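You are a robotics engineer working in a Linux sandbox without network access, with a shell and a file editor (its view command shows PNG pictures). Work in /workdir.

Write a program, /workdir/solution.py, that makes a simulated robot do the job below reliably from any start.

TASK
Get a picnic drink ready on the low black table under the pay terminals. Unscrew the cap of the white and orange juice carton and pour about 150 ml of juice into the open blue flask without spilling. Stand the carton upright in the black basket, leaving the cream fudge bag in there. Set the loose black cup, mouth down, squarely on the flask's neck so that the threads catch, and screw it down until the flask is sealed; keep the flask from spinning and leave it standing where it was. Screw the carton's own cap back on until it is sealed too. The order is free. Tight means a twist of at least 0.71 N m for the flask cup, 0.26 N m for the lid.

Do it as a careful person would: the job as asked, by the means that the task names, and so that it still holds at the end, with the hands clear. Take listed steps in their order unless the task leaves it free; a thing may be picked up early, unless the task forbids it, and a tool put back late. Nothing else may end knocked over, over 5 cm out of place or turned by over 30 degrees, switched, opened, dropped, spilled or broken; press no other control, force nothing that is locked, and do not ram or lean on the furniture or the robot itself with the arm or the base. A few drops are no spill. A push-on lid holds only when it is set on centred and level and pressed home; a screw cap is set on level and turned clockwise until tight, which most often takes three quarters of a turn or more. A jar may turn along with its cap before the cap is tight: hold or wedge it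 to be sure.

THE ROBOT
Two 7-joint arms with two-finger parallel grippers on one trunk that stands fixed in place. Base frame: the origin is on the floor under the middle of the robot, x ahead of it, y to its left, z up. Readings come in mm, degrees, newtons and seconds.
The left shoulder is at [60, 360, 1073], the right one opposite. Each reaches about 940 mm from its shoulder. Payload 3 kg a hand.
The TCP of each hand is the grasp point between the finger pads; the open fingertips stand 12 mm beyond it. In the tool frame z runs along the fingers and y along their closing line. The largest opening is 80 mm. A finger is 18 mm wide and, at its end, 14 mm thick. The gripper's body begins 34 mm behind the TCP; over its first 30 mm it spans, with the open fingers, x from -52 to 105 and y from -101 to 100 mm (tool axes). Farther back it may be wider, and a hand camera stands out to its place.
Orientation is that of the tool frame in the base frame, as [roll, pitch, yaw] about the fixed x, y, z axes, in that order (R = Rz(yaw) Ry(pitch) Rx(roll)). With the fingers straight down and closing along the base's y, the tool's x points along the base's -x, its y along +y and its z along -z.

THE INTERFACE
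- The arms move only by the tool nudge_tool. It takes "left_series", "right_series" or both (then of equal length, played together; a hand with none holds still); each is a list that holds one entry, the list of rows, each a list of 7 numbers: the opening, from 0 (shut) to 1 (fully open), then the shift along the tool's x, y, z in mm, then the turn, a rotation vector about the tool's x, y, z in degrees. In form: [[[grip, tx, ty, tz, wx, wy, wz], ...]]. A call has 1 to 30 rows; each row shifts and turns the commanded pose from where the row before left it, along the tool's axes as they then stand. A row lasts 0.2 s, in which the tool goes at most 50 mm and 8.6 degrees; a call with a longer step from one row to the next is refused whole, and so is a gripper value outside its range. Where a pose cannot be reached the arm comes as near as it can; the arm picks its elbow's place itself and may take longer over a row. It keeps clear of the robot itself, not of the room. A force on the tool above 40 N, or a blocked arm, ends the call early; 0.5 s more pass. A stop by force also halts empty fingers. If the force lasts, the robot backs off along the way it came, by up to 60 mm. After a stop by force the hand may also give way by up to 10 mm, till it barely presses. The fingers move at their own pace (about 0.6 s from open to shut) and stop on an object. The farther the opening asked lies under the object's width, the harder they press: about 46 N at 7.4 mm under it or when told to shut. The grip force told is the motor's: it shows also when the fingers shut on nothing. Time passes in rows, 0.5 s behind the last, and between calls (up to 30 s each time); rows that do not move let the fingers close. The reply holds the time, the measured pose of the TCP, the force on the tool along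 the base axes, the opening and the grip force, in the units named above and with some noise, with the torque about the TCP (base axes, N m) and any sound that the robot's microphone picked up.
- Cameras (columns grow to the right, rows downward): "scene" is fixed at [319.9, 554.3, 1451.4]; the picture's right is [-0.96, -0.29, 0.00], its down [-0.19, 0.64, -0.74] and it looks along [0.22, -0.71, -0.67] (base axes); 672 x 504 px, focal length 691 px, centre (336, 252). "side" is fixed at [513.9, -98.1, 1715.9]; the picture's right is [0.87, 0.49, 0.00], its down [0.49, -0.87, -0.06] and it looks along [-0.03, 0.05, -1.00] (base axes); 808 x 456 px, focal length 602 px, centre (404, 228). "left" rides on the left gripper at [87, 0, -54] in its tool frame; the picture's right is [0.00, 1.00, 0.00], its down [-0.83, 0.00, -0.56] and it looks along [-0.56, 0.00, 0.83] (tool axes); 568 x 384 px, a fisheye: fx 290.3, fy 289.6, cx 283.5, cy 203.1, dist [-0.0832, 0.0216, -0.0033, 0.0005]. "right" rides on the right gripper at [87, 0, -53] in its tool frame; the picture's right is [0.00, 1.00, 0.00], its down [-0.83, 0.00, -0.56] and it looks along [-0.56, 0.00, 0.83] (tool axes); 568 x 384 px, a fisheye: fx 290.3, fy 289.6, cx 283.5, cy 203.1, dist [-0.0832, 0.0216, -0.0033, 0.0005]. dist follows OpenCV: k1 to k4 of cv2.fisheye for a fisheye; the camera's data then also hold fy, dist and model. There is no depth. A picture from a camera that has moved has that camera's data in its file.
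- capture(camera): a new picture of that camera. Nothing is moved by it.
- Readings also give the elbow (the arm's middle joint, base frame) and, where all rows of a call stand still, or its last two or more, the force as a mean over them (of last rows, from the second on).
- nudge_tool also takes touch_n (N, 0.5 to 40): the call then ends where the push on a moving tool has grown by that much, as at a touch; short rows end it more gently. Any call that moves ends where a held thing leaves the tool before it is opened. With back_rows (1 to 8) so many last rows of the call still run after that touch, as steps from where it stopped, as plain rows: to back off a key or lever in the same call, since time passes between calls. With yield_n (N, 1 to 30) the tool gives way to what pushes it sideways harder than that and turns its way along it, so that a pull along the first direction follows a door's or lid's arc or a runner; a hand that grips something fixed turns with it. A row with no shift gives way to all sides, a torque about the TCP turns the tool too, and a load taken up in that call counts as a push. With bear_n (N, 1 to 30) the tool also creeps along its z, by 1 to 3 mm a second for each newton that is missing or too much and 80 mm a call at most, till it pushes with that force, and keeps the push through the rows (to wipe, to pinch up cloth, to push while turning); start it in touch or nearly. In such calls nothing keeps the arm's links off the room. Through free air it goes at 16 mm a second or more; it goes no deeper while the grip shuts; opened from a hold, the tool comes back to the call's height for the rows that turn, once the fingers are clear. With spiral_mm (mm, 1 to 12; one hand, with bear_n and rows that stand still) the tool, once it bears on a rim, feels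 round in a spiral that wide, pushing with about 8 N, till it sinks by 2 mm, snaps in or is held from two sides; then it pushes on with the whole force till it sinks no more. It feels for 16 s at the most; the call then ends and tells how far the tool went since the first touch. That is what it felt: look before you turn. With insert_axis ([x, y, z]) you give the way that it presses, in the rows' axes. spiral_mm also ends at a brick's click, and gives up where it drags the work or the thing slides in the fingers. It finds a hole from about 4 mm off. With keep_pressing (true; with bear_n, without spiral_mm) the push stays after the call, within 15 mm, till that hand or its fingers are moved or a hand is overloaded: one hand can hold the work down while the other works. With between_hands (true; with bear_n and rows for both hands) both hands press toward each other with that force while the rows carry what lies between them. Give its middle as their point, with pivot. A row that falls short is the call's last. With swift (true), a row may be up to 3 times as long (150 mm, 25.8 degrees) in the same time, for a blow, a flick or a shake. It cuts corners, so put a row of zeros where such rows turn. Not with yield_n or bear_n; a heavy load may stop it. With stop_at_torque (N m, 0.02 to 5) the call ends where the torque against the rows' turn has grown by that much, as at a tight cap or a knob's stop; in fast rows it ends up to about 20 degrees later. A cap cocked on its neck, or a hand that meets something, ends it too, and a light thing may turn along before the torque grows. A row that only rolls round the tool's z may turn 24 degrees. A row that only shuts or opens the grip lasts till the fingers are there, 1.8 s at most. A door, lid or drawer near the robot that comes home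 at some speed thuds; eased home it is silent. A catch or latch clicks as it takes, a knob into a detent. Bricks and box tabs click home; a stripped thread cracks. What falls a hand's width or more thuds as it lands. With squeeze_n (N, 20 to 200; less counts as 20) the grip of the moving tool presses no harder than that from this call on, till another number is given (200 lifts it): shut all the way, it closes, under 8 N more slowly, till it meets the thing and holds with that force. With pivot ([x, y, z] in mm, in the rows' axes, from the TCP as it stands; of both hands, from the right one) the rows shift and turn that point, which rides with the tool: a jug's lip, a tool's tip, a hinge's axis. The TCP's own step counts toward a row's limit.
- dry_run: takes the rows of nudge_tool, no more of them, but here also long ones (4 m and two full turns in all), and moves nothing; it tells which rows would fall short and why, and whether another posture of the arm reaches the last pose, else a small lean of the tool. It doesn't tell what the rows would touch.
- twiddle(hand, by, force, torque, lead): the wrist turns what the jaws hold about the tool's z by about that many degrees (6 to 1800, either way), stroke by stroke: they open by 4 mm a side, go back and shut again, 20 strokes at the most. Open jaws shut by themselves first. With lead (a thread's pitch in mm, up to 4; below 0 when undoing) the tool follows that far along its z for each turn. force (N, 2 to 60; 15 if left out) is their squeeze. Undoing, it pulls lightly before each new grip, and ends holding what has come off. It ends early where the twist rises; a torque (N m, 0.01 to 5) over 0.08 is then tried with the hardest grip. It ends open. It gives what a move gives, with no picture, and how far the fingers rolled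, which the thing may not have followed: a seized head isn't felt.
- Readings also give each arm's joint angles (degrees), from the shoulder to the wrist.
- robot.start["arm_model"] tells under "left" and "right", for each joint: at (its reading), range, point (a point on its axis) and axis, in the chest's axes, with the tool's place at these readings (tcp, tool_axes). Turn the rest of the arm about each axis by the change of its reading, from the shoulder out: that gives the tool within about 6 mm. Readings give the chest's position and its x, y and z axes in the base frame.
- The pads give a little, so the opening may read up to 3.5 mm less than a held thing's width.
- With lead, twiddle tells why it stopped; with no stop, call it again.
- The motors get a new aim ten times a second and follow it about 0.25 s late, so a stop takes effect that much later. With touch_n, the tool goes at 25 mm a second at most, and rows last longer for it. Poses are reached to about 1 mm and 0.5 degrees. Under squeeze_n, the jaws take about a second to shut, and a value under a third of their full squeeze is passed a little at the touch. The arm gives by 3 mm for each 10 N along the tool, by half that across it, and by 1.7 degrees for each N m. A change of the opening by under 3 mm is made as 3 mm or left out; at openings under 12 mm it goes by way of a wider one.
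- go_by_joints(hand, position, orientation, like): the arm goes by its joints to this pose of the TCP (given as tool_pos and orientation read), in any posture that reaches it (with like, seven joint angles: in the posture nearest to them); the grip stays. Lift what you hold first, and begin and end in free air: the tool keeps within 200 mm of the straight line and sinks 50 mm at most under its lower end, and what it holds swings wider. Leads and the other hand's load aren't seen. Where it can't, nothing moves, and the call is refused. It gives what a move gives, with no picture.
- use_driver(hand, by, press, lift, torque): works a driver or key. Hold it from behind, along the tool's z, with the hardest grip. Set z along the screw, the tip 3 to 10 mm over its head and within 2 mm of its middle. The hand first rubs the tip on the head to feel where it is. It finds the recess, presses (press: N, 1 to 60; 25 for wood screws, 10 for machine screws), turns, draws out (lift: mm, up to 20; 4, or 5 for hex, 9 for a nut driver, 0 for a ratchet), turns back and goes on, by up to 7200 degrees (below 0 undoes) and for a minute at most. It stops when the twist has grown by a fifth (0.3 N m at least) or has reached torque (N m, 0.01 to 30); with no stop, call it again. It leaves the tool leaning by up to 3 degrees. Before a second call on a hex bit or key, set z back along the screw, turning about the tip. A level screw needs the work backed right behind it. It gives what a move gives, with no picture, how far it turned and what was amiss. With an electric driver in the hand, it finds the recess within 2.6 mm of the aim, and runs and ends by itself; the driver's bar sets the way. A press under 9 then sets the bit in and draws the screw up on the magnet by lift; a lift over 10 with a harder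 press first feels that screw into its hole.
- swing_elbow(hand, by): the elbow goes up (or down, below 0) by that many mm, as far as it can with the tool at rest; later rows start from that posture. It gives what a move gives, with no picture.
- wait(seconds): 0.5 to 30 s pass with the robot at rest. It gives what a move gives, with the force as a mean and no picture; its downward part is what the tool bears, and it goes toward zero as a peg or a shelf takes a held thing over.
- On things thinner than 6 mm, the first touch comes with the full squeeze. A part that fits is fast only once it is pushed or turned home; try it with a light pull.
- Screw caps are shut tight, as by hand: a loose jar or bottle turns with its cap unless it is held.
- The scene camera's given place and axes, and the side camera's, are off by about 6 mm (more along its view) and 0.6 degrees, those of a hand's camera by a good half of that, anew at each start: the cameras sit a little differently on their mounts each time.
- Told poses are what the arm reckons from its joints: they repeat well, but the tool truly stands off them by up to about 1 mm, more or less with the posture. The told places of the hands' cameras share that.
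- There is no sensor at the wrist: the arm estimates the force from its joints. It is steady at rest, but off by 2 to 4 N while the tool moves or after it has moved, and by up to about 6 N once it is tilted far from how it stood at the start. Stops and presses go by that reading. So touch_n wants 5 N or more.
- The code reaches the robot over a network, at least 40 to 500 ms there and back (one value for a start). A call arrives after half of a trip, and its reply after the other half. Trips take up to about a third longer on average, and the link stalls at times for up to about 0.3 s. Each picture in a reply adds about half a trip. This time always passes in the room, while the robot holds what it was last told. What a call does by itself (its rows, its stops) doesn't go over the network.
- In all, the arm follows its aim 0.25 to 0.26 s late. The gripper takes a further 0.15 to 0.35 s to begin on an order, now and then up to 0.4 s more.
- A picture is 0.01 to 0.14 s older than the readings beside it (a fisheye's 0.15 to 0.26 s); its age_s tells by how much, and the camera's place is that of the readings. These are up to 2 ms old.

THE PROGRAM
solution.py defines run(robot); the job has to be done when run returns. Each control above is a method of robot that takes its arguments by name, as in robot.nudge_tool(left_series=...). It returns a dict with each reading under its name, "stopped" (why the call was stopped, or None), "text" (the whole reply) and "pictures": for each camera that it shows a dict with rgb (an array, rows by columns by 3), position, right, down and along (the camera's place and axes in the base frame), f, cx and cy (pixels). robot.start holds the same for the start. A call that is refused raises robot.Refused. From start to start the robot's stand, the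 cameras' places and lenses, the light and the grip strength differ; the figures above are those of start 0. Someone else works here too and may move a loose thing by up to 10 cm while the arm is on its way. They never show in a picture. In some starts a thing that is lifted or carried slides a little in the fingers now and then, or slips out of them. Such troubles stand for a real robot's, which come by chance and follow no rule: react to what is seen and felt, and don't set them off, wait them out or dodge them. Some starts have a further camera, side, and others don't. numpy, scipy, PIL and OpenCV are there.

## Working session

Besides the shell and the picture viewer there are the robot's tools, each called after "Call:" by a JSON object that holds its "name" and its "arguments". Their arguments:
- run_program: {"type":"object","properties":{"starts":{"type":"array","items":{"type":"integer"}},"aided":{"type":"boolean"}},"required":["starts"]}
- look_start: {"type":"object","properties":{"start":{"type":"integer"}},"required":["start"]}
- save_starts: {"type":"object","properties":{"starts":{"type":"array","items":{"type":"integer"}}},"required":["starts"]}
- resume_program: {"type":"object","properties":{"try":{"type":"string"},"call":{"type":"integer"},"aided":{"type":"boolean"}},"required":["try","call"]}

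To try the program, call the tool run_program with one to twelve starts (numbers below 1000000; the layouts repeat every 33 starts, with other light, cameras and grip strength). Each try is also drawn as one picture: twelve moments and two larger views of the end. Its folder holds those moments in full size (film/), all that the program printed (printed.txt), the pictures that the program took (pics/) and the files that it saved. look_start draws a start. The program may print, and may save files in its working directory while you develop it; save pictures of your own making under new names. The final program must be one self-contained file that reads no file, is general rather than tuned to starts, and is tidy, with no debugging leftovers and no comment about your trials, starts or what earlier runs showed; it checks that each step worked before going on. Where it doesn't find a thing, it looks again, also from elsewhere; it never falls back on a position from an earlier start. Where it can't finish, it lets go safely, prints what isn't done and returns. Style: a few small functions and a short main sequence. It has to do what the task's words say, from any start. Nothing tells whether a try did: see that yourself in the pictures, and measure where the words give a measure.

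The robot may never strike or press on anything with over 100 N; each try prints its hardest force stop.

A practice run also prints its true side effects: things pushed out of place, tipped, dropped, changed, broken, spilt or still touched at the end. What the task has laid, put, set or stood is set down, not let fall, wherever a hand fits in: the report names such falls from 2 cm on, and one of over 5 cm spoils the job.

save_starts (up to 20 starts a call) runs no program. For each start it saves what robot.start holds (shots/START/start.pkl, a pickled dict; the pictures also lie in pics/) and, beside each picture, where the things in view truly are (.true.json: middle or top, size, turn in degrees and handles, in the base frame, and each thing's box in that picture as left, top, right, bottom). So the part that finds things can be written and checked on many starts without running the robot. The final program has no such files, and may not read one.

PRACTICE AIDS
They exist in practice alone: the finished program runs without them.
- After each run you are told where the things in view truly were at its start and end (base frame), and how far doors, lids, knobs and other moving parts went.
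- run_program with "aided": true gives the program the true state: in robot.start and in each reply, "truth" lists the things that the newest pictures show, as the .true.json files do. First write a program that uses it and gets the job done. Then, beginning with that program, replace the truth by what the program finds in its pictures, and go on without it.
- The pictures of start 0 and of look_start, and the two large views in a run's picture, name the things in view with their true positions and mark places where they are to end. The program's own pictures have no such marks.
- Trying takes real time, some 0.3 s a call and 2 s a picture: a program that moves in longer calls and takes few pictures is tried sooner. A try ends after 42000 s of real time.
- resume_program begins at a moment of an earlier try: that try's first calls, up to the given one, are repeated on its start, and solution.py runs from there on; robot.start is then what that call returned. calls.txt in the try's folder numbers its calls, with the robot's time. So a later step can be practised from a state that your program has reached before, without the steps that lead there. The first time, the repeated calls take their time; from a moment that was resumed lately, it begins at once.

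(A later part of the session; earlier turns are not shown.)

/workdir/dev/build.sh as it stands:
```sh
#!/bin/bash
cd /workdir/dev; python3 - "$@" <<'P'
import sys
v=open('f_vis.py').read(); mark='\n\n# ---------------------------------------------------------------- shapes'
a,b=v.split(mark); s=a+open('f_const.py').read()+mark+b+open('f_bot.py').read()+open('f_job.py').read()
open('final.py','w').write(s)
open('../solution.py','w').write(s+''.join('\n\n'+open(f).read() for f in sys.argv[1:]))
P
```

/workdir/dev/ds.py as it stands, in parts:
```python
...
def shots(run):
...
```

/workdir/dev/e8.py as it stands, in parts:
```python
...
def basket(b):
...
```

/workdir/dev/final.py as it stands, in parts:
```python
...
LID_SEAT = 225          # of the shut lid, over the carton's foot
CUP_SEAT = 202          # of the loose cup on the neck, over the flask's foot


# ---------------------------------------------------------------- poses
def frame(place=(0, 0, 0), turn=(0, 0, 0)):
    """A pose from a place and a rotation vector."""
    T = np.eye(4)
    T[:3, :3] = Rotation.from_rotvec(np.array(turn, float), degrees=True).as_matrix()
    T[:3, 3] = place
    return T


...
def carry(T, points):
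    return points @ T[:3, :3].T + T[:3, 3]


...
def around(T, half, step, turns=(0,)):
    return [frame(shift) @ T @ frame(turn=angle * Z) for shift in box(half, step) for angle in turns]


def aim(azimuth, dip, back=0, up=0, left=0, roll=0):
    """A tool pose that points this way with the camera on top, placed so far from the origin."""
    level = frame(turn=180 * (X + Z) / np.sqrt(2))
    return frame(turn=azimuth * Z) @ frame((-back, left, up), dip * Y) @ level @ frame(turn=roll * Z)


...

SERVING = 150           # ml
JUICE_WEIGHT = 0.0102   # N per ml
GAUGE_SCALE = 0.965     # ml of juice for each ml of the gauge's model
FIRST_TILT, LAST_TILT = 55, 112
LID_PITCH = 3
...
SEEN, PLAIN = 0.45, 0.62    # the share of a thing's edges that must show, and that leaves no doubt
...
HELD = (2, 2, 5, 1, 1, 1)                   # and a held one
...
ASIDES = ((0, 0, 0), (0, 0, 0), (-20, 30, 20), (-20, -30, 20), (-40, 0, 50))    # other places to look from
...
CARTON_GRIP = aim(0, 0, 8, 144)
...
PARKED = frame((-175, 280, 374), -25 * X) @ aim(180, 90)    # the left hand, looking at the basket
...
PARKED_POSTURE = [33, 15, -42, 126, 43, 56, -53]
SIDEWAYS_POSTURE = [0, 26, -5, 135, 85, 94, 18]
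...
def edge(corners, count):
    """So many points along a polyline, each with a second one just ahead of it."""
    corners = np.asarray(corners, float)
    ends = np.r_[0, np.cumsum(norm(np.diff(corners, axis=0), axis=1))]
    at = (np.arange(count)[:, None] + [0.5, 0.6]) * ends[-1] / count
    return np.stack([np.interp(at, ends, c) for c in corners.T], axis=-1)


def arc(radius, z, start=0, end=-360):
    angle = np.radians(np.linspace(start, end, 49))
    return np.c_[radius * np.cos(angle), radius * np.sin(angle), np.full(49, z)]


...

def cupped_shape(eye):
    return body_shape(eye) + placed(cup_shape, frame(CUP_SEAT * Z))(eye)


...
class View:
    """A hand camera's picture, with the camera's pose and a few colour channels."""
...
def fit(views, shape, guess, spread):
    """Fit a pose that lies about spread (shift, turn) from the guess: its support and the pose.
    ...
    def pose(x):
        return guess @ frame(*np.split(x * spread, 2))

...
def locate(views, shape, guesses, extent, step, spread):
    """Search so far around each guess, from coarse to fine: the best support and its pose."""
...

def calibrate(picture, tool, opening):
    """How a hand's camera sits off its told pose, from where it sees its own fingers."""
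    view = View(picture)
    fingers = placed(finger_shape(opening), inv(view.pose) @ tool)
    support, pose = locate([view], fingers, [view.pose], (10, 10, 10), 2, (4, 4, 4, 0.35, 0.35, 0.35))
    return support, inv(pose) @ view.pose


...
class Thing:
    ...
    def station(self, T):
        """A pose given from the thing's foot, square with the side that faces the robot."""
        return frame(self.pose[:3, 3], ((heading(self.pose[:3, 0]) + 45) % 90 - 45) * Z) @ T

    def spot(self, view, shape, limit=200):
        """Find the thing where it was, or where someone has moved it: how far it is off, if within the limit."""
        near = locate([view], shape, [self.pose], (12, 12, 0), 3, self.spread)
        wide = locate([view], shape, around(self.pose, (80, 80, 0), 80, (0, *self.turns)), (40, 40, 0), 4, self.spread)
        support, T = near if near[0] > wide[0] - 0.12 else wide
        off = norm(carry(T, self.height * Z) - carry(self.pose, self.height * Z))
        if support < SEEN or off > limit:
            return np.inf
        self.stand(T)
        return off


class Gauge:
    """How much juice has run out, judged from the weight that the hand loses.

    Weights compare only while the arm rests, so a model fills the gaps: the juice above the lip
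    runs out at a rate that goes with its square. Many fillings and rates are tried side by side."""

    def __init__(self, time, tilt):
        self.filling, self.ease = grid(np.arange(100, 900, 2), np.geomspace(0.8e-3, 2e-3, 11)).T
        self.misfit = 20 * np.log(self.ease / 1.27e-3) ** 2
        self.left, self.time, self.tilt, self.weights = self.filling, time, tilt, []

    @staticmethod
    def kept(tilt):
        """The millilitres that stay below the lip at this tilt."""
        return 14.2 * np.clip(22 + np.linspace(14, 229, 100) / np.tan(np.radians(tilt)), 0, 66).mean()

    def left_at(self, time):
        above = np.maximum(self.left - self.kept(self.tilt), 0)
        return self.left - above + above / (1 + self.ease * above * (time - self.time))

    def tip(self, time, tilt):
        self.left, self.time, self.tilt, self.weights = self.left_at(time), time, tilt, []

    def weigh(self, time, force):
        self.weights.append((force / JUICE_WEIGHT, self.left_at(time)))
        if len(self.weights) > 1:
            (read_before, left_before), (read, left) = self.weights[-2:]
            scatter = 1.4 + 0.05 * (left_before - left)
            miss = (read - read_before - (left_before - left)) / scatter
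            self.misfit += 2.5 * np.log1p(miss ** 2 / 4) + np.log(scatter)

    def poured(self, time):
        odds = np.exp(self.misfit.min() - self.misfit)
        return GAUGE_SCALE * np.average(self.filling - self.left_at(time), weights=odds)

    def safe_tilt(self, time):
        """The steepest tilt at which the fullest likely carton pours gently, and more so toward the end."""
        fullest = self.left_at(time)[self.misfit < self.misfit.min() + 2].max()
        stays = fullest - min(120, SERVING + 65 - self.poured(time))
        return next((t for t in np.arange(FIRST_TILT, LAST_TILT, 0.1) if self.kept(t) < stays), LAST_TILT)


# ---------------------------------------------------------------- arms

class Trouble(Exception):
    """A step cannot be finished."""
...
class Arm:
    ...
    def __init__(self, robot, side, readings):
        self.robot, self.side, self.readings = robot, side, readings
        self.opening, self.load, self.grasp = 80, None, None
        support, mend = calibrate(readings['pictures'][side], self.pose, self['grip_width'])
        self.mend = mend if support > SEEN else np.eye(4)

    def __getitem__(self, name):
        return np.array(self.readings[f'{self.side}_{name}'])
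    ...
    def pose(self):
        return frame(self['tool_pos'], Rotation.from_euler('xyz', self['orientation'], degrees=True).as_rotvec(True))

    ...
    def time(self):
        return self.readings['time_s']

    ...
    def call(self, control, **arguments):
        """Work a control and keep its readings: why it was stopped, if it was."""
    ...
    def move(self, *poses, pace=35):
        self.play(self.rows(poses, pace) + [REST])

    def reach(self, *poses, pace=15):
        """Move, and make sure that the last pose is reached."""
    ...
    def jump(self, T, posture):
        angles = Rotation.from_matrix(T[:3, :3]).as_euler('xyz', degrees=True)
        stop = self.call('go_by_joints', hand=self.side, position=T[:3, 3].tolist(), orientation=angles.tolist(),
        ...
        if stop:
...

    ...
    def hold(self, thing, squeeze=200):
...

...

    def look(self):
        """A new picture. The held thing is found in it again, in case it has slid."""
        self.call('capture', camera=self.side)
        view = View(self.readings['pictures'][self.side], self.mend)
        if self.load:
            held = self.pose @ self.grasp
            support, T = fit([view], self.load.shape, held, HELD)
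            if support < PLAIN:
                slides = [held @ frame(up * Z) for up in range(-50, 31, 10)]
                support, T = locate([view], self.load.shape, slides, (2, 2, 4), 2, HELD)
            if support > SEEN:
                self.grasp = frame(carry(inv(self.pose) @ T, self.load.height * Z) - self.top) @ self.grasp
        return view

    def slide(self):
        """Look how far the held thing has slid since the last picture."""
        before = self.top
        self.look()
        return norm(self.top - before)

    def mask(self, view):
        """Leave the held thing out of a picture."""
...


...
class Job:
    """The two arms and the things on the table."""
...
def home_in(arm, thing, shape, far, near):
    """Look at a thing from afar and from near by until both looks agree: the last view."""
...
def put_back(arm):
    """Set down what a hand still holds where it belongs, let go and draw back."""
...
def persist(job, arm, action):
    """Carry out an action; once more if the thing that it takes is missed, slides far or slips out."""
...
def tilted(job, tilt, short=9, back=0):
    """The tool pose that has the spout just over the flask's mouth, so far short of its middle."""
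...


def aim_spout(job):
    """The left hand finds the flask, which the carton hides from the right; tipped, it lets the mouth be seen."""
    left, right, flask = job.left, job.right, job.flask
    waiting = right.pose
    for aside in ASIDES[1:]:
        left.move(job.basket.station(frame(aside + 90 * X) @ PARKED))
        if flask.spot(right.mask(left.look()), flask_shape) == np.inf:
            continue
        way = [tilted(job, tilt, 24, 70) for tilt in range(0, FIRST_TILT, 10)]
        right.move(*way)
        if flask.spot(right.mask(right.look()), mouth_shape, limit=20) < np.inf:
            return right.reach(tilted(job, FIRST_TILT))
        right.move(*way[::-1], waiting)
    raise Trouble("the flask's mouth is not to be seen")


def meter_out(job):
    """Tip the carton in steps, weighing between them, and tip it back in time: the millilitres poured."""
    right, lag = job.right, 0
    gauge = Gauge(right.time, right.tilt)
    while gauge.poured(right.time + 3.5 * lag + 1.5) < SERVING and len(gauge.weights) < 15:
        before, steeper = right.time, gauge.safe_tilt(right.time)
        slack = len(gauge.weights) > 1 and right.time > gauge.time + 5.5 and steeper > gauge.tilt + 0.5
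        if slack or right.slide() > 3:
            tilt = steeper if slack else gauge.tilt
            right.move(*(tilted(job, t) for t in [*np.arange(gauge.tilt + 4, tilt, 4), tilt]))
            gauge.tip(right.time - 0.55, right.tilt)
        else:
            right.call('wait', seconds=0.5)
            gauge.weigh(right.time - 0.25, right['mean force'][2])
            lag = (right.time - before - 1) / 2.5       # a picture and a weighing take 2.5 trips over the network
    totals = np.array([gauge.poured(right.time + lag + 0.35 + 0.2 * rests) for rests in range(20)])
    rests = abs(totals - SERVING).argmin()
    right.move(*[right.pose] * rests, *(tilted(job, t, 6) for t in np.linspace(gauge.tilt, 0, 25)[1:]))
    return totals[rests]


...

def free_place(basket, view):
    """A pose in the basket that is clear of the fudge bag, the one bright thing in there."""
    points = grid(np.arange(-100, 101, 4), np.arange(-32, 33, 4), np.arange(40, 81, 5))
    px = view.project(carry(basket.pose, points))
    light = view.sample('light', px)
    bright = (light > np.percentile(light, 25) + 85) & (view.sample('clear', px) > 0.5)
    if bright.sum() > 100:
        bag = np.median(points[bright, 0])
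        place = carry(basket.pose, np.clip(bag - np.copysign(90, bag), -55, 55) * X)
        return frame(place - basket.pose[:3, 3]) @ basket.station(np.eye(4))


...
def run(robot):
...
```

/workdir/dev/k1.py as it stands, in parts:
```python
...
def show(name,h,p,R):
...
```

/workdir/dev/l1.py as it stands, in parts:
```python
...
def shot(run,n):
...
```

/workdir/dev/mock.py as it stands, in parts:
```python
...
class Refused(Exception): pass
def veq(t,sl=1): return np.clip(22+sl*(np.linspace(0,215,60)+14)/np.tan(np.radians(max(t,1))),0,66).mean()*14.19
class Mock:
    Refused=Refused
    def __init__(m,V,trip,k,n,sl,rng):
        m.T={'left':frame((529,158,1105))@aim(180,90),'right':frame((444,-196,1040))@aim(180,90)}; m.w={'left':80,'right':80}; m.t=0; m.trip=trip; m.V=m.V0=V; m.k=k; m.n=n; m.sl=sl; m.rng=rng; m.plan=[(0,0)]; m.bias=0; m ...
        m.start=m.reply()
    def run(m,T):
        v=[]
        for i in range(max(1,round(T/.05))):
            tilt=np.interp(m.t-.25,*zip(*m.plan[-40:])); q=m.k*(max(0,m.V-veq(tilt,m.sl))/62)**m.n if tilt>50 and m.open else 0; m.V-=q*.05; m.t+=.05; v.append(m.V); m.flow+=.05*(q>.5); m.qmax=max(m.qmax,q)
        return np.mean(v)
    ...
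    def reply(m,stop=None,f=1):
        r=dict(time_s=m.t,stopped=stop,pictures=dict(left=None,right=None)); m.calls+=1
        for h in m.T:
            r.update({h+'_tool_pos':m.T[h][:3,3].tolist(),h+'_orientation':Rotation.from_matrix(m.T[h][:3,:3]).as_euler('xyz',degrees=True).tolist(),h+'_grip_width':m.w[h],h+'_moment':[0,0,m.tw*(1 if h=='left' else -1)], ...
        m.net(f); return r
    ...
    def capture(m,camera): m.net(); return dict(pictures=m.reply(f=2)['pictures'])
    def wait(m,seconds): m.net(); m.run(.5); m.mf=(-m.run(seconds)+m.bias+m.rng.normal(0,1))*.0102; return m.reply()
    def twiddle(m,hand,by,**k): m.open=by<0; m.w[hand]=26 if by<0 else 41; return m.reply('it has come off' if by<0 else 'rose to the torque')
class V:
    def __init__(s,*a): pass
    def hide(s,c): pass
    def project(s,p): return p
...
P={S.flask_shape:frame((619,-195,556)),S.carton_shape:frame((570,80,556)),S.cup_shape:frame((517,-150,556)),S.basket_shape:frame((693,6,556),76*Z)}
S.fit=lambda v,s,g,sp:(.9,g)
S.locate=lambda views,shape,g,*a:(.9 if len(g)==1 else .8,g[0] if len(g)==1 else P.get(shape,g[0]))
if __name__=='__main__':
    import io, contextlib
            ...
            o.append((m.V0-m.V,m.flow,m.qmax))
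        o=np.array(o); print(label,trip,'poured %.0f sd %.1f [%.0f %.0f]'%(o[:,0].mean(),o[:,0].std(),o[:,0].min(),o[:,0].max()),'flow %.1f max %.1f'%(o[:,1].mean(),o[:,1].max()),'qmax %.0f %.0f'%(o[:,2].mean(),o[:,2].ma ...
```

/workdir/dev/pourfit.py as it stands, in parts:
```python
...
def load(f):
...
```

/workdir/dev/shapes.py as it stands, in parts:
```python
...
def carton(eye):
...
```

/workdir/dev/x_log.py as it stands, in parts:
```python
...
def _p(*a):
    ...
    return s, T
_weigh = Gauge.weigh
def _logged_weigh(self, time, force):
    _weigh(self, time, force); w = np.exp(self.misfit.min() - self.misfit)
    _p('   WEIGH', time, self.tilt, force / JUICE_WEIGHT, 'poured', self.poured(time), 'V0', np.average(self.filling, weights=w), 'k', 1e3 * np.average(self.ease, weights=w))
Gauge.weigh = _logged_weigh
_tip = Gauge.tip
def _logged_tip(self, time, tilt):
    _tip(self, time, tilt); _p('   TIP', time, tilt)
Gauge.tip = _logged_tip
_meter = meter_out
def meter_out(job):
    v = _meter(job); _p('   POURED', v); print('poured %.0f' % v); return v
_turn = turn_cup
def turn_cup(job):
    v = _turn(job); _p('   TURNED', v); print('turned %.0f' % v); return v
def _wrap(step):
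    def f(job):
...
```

```bash
cd /workdir/runs; grep -B4 "^#40 " 013_start21/log.txt | cut -c1-100; echo; grep -B6 "^#64 " 016_start101/log.txt | cut -c1-100; echo;  grep -B4 "^#34 " 016_start108/log.txt | cut -c1-100; echo; sed -n '/STEP pour/,/#36/p' 016_start101/log.txt | sed 's/; vacuum.*//; s/; black.*//' | cut -c1-260
```

```text
#38 t=98.3 w=687 r wait {'seconds': 0.5} -> [628.2, -92.7, 814.7] tilt 55.4 gw 65.2 gf 28.9 F [2.2, 
   WEIGH 98.05 55.4 -107.84 poured 0.02 V0 498.01 k 1.29
#39 t=100.3 w=728 r nudge_tool {'right_series': 6} -> [627.1, -102.7, 831.4] tilt 72.1 gw 65.2 gf 28
   TIP 99.75 72.1
#40 t=100.3 w=749 r capture {'camera': 'right'} -> [627.1, -102.7, 831.4] tilt 72.1 gw 65.2 gf 28.4 

      T juice carton [561.0, -23.0, 821.0] yaw 170.0 tilt 71 z [751.0, 891.0]; vacuum flask [619.0, 
   track carton_shape support 0.63 foot [580.1, 85.9, 782.3] moved [-0.2, -0.6, -1.9] z [-16.5, -93.
#62 t=122.0 w=726 r wait {'seconds': 0.5} -> [546.3, -48.3, 829.9] tilt 71.8 gw 65.2 gf 27.0 F [-2.8
   WEIGH 121.75 71.8 -523.53 poured 0.22 V0 462.53 k 1.28
#63 t=123.2 w=824 r nudge_tool {'right_series': 3} -> [546.2, -46.3, 834.7] tilt 77.3 gw 65.0 gf 26.
   TIP 122.65 77.3
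#64 t=123.2 w=833 r capture {'camera': 'right'} -> [546.2, -46.3, 834.7] tilt 77.3 gw 65.0 gf 26.3 F

   locate mouth_shape 1 support 0.97 foot [621.5, -197.0, 555.5] yaw -0.9 z [0.1, 0.0, 100.0] moved 
   locate mouth_shape 9 support 0.97 foot [621.4, -197.0, 555.5] yaw -0.98 z [0.1, 0.0, 100.0] moved
#32 t=91.7 w=538 r nudge_tool {'right_series': 7} -> [630.2, -96.7, 814.9] tilt 55.0 gw 64.3 gf 25.1
#33 t=93.9 w=552 r nudge_tool {'right_series': 7} -> [548.2, -91.1, 814.9] tilt 55.5 gw 64.3 gf 25.2
#34 t=93.9 w=555 r capture {'camera': 'right'} -> [548.2, -91.1, 814.9] tilt 55.5 gw 64.3 gf 25.2 F 

== STEP pour
   EXC Slipped the carton slipped out of the fingers
#25 t=81.1 w=456 r nudge_tool {'right_series': 9} -> [559.9, 130.0, 837.5] tilt 0.4 gw 51.5 gf 0.0 F [-1.6, -0.9, -0.5] Mz -0.13 -0.09 STOP stopped in row 8 (right hand): the held thing left the tool; the commanded pose is now the measured one
   TEXT  ... w: [187.1, -96.0, 1218.0] | right joints allow a turn about the tool's z of: [140.0, -190.0] | chest position: [0.2, 0.1, 1073.1] | chest axes: [[1.0, 0.0, 0.0], [0.0, 1.0, 0.0001], [0.0, -0.0001, 1.0]] | stopped in row 8 (right hand): the held th
#26 t=82.3 w=462 r nudge_tool {'right_series': 1} -> [559.9, 130.2, 837.6] tilt 0.4 gw 79.5 gf 0.1 F [-1.6, -0.6, -0.6] Mz -0.13 -0.12 
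#27 t=83.8 w=469 r nudge_tool {'right_series': 4} -> [499.6, 130.0, 838.1] tilt 0.4 gw 79.5 gf 0.0 F [-0.1, -0.5, 0.5] Mz -0.13 -0.05 
#28 t=84.8 w=473 r nudge_tool {'right_series': 2} -> [484.7, 129.1, 846.1] tilt 0.1 gw 79.5 gf 0.2 F [-1.2, -0.5, -1.1] Mz -0.16 -0.05 
#29 t=84.8 w=475 r capture {'camera': 'right'} -> [484.7, 129.1, 846.1] tilt 0.1 gw 79.5 gf 0.2 F [-1.2, -0.5, -1.1] Mz -0.16 -0.05 
      T juice carton [554.0, 137.0, 672.0] yaw 179.0 tilt 0 z [556.0, 789.0]
   locate carton_shape 1 support 0.86 foot [551.3, 137.3, 557.9] yaw -0.66 z [0.1, 0.2, 100.0] moved 20.62
   locate carton_shape 27 support 0.86 foot [551.2, 137.3, 557.9] yaw -0.68 z [0.1, 0.2, 100.0] moved 20.7
#30 t=86.7 w=484 r nudge_tool {'right_series': 2} -> [466.7, 139.0, 850.0] tilt 0.1 gw 79.5 gf 0.2 F [-1.7, -1.2, -0.7] Mz -0.17 0.16 
#31 t=86.7 w=486 r capture {'camera': 'right'} -> [466.7, 139.0, 850.0] tilt 0.1 gw 79.5 gf 0.2 F [-1.7, -1.2, -0.7] Mz -0.17 0.16 
      T juice carton [554.0, 137.0, 672.0] yaw 179.0 tilt 0 z [556.0, 789.0]
   locate carton_shape 1 support 0.98 foot [550.3, 137.5, 558.1] yaw -0.67 z [0.3, 0.2, 100.0] moved 1.32
   locate carton_shape 27 support 0.98 foot [550.3, 137.5, 558.0] yaw -0.67 z [0.3, 0.2, 100.0] moved 1.27
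#32 t=89.0 w=496 r nudge_tool {'right_series': 4} -> [493.5, 138.0, 765.8] tilt 0.4 gw 79.5 gf 0.0 F [-3.6, -1.7, -0.3] Mz -0.11 0.35 
#33 t=89.0 w=498 r capture {'camera': 'right'} -> [493.5, 138.0, 765.8] tilt 0.4 gw 79.5 gf 0.0 F [-3.6, -1.7, -0.3] Mz -0.11 0.35 
      T juice carton [554.0, 137.0, 672.0] yaw 179.0 tilt 0 z [556.0, 789.0]
   locate carton_shape 1 support 0.9 foot [551.1, 137.5, 556.6] yaw -0.77 z [0.2, 0.4, 100.0] moved 1.55
   locate carton_shape 27 support 0.9 foot [551.0, 137.5, 556.6] yaw -0.76 z [0.2, 0.4, 100.0] moved 1.59
#34 t=91.9 w=511 r nudge_tool {'right_series': 7} -> [543.0, 138.9, 700.8] tilt 0.3 gw 79.5 gf 0.0 F [-2.1, 0.0, 0.0] Mz -0.11 0.08 
#35 t=93.9 w=524 r nudge_tool {'right_series': 1, 'squeeze_n': 28} -> [543.1, 138.6, 701.0] tilt 0.3 gw 65.0 gf 26.2 F [-2.3, -0.5, 0.2] Mz -0.12 0.08 
#36 t=93.9 w=526 r capture {'camera': 'right'} -> [543.1, 138.6, 701.0] tilt 0.3 gw 65.0 gf 26.2 F [-2.3, -0.5, 0.2] Mz -0.12 0.08 
```

```bash
cd /workdir/dev; python3 - <<'E'
import re
def sub(f,a,b):
    s=open(f).read(); assert s.count(a)==1,(f,a); open(f,'w').write(s.replace(a,b))
def between(f,a,b,new):
    s=open(f).read(); i=s.index(a); j=s.index(b,i); open(f,'w').write(s[:i]+new+s[j:])
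sub('f_vis.py',"""over the flask's foot
""","""over the flask's foot
BORE, BOTTOM = 32, 9    # the flask's inner radius and the height of its inner bottom
""")
sub('f_vis.py','''def cupped_shape(eye):''','''def juice_shape(eye):
    """The juice's surface from above: a dark mirror inside the wetted wall."""
    return [(edge(arc(BORE, 0), 120), 'blue', 1, 5)]


def cupped_shape(eye):''')
sub('f_const.py',"""SERVING = 150           # ml
""","""SERVING = 150           # ml
NEARLY, ROUGHLY = 8, 20     # ml off the serving that need no more pouring, and that still pass
""")
sub('f_const.py',"""GAUGE_SCALE = 0.965     # ml of juice for each ml of the gauge's model
""","")
between('f_bot.py','class Gauge:','# ---------------------------------------------------------------- arms','''class Gauge:
    """How much juice has run out, judged from the weight that the hand loses and the level in the flask.

    Weights compare only while the arm rests, so a model fills the gaps: the juice runs over the
    lip as over a weir. Many fillings of the carton are followed side by side."""

    def __init__(self, time):
        self.filling = self.left = np.arange(100.0, 900)
        self.misfit = np.zeros_like(self.filling)
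        self.time, self.tilt, self.weights = time, FIRST_TILT, []

    @staticmethod
    def flow(juice, tilt):
        """The millilitres a second that leave a carton with so much juice in it."""
        heads, angle = np.arange(40), np.radians(tilt)
        depths = 26 + (heads[:, None] + np.linspace(16, 227, 50) * np.cos(angle)) / np.sin(angle)
        return 0.9 * np.interp(juice, 14.2 * depths.clip(0, 66).mean(1), heads) ** 1.5

    def left_at(self, time):
        left = self.left
        for _ in range(12):
            left = left - self.flow(left, self.tilt) * (time - self.time) / 12
        return left

    def tip(self, time, tilt):
        self.left, self.time, self.tilt, self.weights = self.left_at(time), time, tilt, []

    def weigh(self, time, force):
        left = self.left_at(time)
        if self.weights:
            miss = (force - self.weights[-1]) / JUICE_WEIGHT - (self.left - left)
            self.misfit += 5 * np.log1p(miss ** 2 / (25 * (time - self.time)))
        self.left, self.time, self.weights = left, time, [*self.weights, force]

    def see(self, poured):
        self.misfit += (self.filling - self.left - poured) ** 2 / 4

    def poured(self, time):
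        return np.average(self.filling - self.left_at(time), weights=np.exp(self.misfit.min() - self.misfit))

    def safe_tilt(self, time, goal):
        """The steepest tilt at which the fullest likely carton pours gently, and more so near the goal."""
        fullest = self.left_at(time)[self.misfit < self.misfit.min() + 2].max()
        gentle = np.clip((goal - self.poured(time)) / 3, 4, 16)
        return next((t for t in np.arange(self.tilt, LAST_TILT, 0.2) if self.flow(fullest, t) > gentle), LAST_TILT)


''')
sub('f_bot.py','''        self.mend = mend if support > SEEN else np.eye(4)
''','''        self.mend = mend if support > SEEN else np.eye(4)
        self.eye = (inv(self.pose) @ View(readings['pictures'][side], self.mend).pose)[:3, 3]
''')
between('f_bot.py','    def look(self):','    def slide(self):','''    def picture(self):
        self.call('capture', camera=self.side)
        return View(self.readings['pictures'][self.side], self.mend)

    def look(self):
        """A new picture. The held thing is found in it again, in case it has slid."""
        view = self.picture()
        if self.load:
            held = self.pose @ self.grasp
            support, T = near = fit([view], self.load.shape, held, HELD)
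            if support < PLAIN:
                slides = [held @ frame(up * Z) for up in range(-50, 31, 10)]
                support, T = likelier(near, locate([view], self.load.shape, slides, (2, 2, 4), 2, HELD))
            if support > SEEN:
                self.grasp = frame(carry(inv(self.pose) @ T, self.load.height * Z) - self.top) @ self.grasp
        return view

''')
sub('f_bot.py','near if near[0] > wide[0] - 0.12 else wide','likelier(near, wide)')
sub('f_vis.py','def calibrate(','''def likelier(near, wide):
    """The fit where a thing was, unless a wider search has found a clearly better one."""
    return near if near[0] > wide[0] - 0.12 else wide


def calibrate(''')
between('f_job.py','def meter_out(job):','def free_place(','''def meter_out(job, gauge, goal):
    """Tip the carton in steps, weighing between them, and tip it back as the gauge reaches the goal."""
    right, lag = job.right, 0
    while gauge.poured(right.time + 3.5 * lag + 1.5) < goal and len(gauge.weights) < 20:
        before, steeper = right.time, gauge.safe_tilt(right.time, goal)
        slack = len(gauge.weights) > 4 and steeper > gauge.tilt + 0.5
        if slack or not gauge.weights and right.slide() > 3:
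            tilt = steeper if slack else gauge.tilt
            right.move(*(tilted(job, t) for t in [*np.arange(gauge.tilt + 3, tilt - 1, 3), tilt]))
            gauge.tip(right.time - 0.55, right.tilt)
        else:
            right.call('wait', seconds=0.5)
            lag = (right.time - before - 1) / (1 if gauge.weights else 2.5)     # of one trip over the network
            gauge.weigh(right.time - 0.25, right['mean force'][2])
    ends = right.time + lag + 0.35 + 0.2 * np.arange(20)
    rests = np.argmin([abs(gauge.poured(end) - goal) for end in ends])
    right.move(*[right.pose] * rests, *(tilted(job, t, 6) for t in np.linspace(gauge.tilt, 0, 25)[1:]))
    gauge.tip(ends[rests], FIRST_TILT)


def peering(job, back, up):
    """The pose that has the left hand's camera over the flask's mouth and its fingers beside the neck."""
    return job.flask.station(aim(-90, 68, back, job.flask.height + up)) @ frame(-job.left.eye)


def read_level(job):
    """Look down into the flask, and then again from closer by: the millilitres in it, if they show."""
    left, flask = job.left, job.flask
    for up in (110, 55):
        left.move(peering(job, 0, up))
        support, surface = locate([left.picture()], juice_shape, around(flask.station(frame(55 * Z)), 32 * Z, 8),
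                                  (9, 9, 4), 3, (5, 5, 20, 0.1, 0.1, 0.1))
        if support < PLAIN:
            return None
        flask.pose[:2, 3] = surface[:2, 3]
    return np.pi * BORE ** 2 * (surface[2, 3] - flask.pose[2, 3] - BOTTOM) / 1000


def check_level(job, gauge):
    """Hold the carton aside and set the gauge right by the level that the left hand sees."""
    left, right = job.left, job.right
    clear = tilted(job, 0, 14, 125)
    right.move(clear, tilted(job, 0, -230, 125))
    left.jump(peering(job, 110, 130), SIDEWAYS_POSTURE)
    for aside in ASIDES[1:]:
        left.move(frame(aside) @ peering(job, 110, 130))
        job.flask.spot(left.mask(left.picture()), flask_shape)
        level = read_level(job)
        left.move(peering(job, 110, 130))
        if level is not None:
            gauge.see(level)
            break
    else:
        print('The level in the flask does not show: going by weight alone.')
    left.jump(job.basket.station(PARKED), PARKED_POSTURE)
    right.move(clear, tilted(job, 0, 14, 60))
    right.look()


def pour(job):
    """Pour a little too little, look, and top up."""
    right = job.right
    persist(job, right, lift_carton)
    waiting, gauge = right.pose, Gauge(right.time)
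    for goal in (SERVING - NEARLY, SERVING, SERVING):
        aim_spout(job, waiting)
        meter_out(job, gauge, goal)
        check_level(job, gauge)
        poured = gauge.poured(right.time)
        if poured > SERVING - NEARLY:
            break
    if abs(poured - SERVING) > ROUGHLY:
        raise Trouble(f'{poured:.0f} ml are in the flask')
    print(f'Poured about {poured:.0f} ml.')


''')
sub('f_job.py','def aim_spout(job):','def aim_spout(job, waiting):')
sub('f_job.py','''    waiting = right.pose
    for aside in ASIDES[1:]:
        left.move(job.basket.station(frame(aside + 90''','''    right.move(waiting)
    for aside in ASIDES[1:]:
        left.move(job.basket.station(frame(aside + 90''')
# logging
between('x_log.py','_weigh = Gauge.weigh','_turn = turn_cup','''_weigh = Gauge.weigh
def _logged_weigh(self, time, force):
    _weigh(self, time, force); w = np.exp(self.misfit.min() - self.misfit)
    _p('   WEIGH', time, self.tilt, force / JUICE_WEIGHT, 'poured', self.poured(time), 'V0', np.average(self.filling, weights=w), 'q', np.average(self.flow(self.left, self.tilt), weights=w))
Gauge.weigh = _logged_weigh
_tip = Gauge.tip
def _logged_tip(self, time, tilt):
    _tip(self, time, tilt); _p('   TIP' if tilt != FIRST_TILT else '   BACK', time, tilt)
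Gauge.tip = _logged_tip
_meter = meter_out
def meter_out(job, gauge, goal):
    _meter(job, gauge, goal); v = gauge.poured(job.right.time); _p('   POURED', v); print('gauge %.0f' % v, end='; ')
_level = read_level
def read_level(job):
    v = _level(job); _p('   LEVEL', v, job.flask.pose[:3, 3]); print('level', v and round(v), end='; '); return v
''')
# mock
sub('mock.py',"q=m.k*(max(0,m.V-veq(tilt,m.sl))/62)**m.n if tilt>50 and m.open else 0;","q=m.k*(head(m.V,tilt+m.sl)/5)**m.n if tilt>50 and m.open else 0; m.bias+=m.rng.normal(0,(2.5*.05)**.5);")
sub('mock.py',"+m.bias+m.rng.normal(0,1))","+m.bias)")
between('mock.py','def veq(','class Mock','''import math
def head(V,tilt):
    c=1/math.tan(math.radians(tilt)); L=215; m=V/14.2
    front=m-c*L/2 if m>=abs(c)*L/2 else math.sqrt(2*max(m,0)*L*abs(c))-max(c,0)*L
    return max((front-26-14*c)*math.sin(math.radians(tilt)),0)
CUR=[]
''')
sub('mock.py',"        m.start=m.reply()\n","        m.start=m.reply(); CUR[:]=[m]; m.lerr=rng.normal(0,3); m.looks=[]\n")
sub('mock.py',"S.locate=lambda views,shape,g,*a:(","def surf():\n    m=CUR[0]; m.looks.append(m.V0-m.V); return .9,frame((0,0,9+(m.V0-m.V+m.lerr)/3.217))@P[S.flask_shape]\nS.locate=lambda views,shape,g,*a:surf() if shape is S.juice_shape else (")
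sub('mock.py',"    def __init__(s,*a): pass\n","    def __init__(s,*a): s.pose=CUR[0].T['left']@frame((87,0,-54))\n")
E
./build.sh; cat > t2.py <<'E'
import sys,warnings; warnings.simplefilter('ignore')
import numpy as np, io, contextlib
import final as S, mock
from mock import *
def one(V,trip,k,n,sl,rng):
    m=Mock(V,trip,k,n,sl,rng); m.open=True; job=S.Job(m); job.flask.pose=P[S.flask_shape].copy(); job.carton.pose=P[S.carton_shape]; job.basket.pose=P[S.basket_shape]
    r=job.right; r.load=job.carton; r.grasp=inv(CARTON_GRIP); r.opening=0; m.w['right']=66
    m.T['right']=job.carton.pose@CARTON_GRIP; r.readings.update(m.reply())
    with contextlib.redirect_stdout(io.StringIO()) as f:
        try: S.pour(job)
        except S.Trouble as e: pass
    return m.V0-m.V,m.looks[0],m.flow,m.qmax,len(m.looks)/2,m.t
def table(N=24,only=99):
    for label,kr,n,sl in(('nominal',.0,1.5,0),('k wide',.3,1.5,0),('n2',.1,2,0),('tilt2',.1,1.5,2))[:only]:
        rng=np.random.default_rng(1); o=np.array([one(rng.uniform(280,480) if i%6 else rng.uniform(200,800),rng.uniform(.04,.5),10*np.exp(rng.normal(0,kr)),n,sl,rng) for i in range(N)])
        f=lambda x:'%.0f sd %.1f [%.0f %.0f]'%(x.mean(),x.std(),x.min(),x.max())
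        print(label,'final',f(o[:,0]),'first',f(o[:,1]),'flow %.1f max %.1f'%(o[:,2].mean(),o[:,2].max()),'qmax %.0f %.0f'%(o[:,3].mean(),o[:,3].max()),'pours %.2f max %d'%(o[:,4].mean(),o[:,4].max()),'t %.0f'%o[:,5].mean(),flush=True)
if __name__=='__main__': table()
E
python3 -c "
import mock,numpy as np,final as S
m=mock.Mock(400,.2,10,1.5,0,np.random.default_rng(0)); S.run(m); print(m.V0-m.V,m.looks,m.t,m.calls)"; time python3 t2.py
```

```text
Poured about 151 ml.
Done: the juice is in the flask, the carton is in the basket, and both are sealed.
153.27082258369205 [153.27082258369205, 153.27082258369205] 341.90000000004346 241
nominal final 151 sd 4.8 [141 163] first 143 sd 10.9 [121 163] flow 26.2 max 32.3 qmax 15 17 pours 1.46 max 2 t 163
k wide final 152 sd 5.8 [143 166] first 142 sd 14.3 [118 166] flow 26.4 max 34.0 qmax 16 23 pours 1.42 max 2 t 161
n2 final 151 sd 4.3 [143 166] first 145 sd 9.6 [118 166] flow 26.1 max 37.3 qmax 20 23 pours 1.38 max 2 t 161
tilt2 final 153 sd 7.6 [143 180] first 142 sd 14.8 [121 180] flow 25.5 max 31.6 qmax 16 22 pours 1.54 max 2 t 161/workdir/dev/final.py:475: UserWarning: Gimbal lock detected. Setting third angle to zero since it is not possible to uniquely determine all angles.
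  reply = getattr(self.robot, control)(**arguments)

real	0m18.287s
user	0m18.448s
sys	0m0.040s
```

```bash
cd /workdir/dev; sed -i 's/for goal in (SERVING - NEARLY, SERVING, SERVING)/for goal in (SERVING - ROUGHLY, SERVING, SERVING)/' f_job.py; ./build.sh; python3 t2.py; cat > l6.py <<'E'
from l1 import *
import time
for run,F,N in(('018_start100',(622,-95,555),(149,151)),('018_start102',(617,-196,555),(109,111)),('018_start102',(617,-205,555),(113,115,117))):
    for n in N:
        v=shot(run,n); t=time.time()
        s,T=locate([v],juice_shape,around(frame(F)@frame(55*Z),32*Z,8),(9,9,4),3,(5,5,20,.1,.1,.1)); print(run,n,'%.2f'%s,T[:3,3],'%.1f'%(3.217*(T[2,3]-555-9)),'%.2f s'%(time.time()-t))
for s in pickle.load(open('../runs/017_start102/shots.pkl','rb')):
    if s['side']=='left' and abs(s['pose'][2,3]-775)<5:
        v=shot('017_start102',s['n']); s,T=locate([v],juice_shape,around(frame((619,-195,555))@frame(55*Z),32*Z,8),(9,9,4),3,(5,5,20,.1,.1,.1)); print('empty',s,T[:3,3])
E
python3 l6.py
```

```text
nominal final 150 sd 2.9 [142 155] first 129 sd 9.1 [109 149] flow 25.0 max 31.8 qmax 15 17 pours 1.92 max 2 t 179
k wide final 150 sd 3.5 [140 156] first 130 sd 8.6 [117 147] flow 26.1 max 33.5 qmax 16 20 pours 1.92 max 2 t 185
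n2 final 147 sd 4.2 [138 157] first 137 sd 7.7 [127 157] flow 24.1 max 30.5 qmax 20 22 pours 1.62 max 2 t 168
tilt2 final 149 sd 2.7 [141 154] first 129 sd 8.8 [111 150] flow 25.1 max 31.4 qmax 15 18 pours 1.92 max 2 t 174
018_start100 149 1.00 [618.75 -95.04 605.17] 132.4 0.03 s
018_start100 151 1.00 [619.24 -95.22 605.16] 132.4 0.03 s
018_start102 109 0.98 [ 619.67 -195.13  614.85] 163.6 0.03 s
018_start102 111 1.00 [ 619.2  -195.14  615.19] 164.7 0.04 s
018_start102 113 1.00 [ 616.22 -207.53  613.96] 160.7 0.05 s
018_start102 115 0.62 [ 616.51 -206.99  615.55] 165.8 0.04 s
018_start102 117 0.98 [ 616.5  -208.08  613.91] 160.5 0.05 s
empty 0.0 [ 622.24 -198.86  645.17]
```

```bash
cd /workdir/dev; sed -i 's/BORE, BOTTOM = 32, 9    #/BORE, BOTTOM = 32, 11   #/' f_vis.py; cat > x_dump.py <<'E'
# ---- calibration: empty the flask
def _dump(job):
    right, flask = job.right, job.flask
    put_back(right)
    right.move(frame(120 * Z) @ right.pose, flask.station(aim(-5, 0, 100, 260)))
    home_in(right, flask, flask_shape, aim(-5, 0, 100, 184), aim(-5, 0, 75, 99))
    right.reach(flask.station(aim(-5, 0, 7, 99)), pace=10)
    right.hold(flask)
    right.move(flask.station(aim(-5, 0, 7, 200)), flask.station(aim(-5, 0, 40, 234)))
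    right.move(*(flask.station(aim(-5, 0, 40, 234, 0, r)) for r in np.arange(6, 163, 6)))
    right.call('wait', seconds=8)
STEPS = STEPS[:3] + ((_wrap(_dump), 'dump'),)
E
./build.sh x_log.py x_dump.py; mkdir -p /tmp/m; cd /tmp/m; cp /workdir/solution.py final.py; cp /workdir/dev/mock.py .; sed -i "s/pictures=dict(left=None,right=None))/pictures=dict(left=dict(rgb=np.zeros((2,2,3),'u1')),right=dict(rgb=np.zeros((2,2,3),'u1'))),text='',left_grip_force=0,right_grip_force=0,left_contact_force=0,right_contact_force=0)/" mock.py; python3 -W ignore -c "
import mock,numpy as np,final as S
m=mock.Mock(400,.2,10,1.5,0,np.random.default_rng(1)); S.run(m); print(m.V0-m.V,m.looks,m.t,m.calls)"
```

```text
gauge 130; level 130; gauge 150; level 149; Poured about 150 ml.
Done: the juice is in the flask, the carton is in the basket, and both are sealed.
498.2452717762353 [134.91099855963847, 134.91099855963847, 154.49383169094827, 154.49383169094827] 262.20000000002534 170
```

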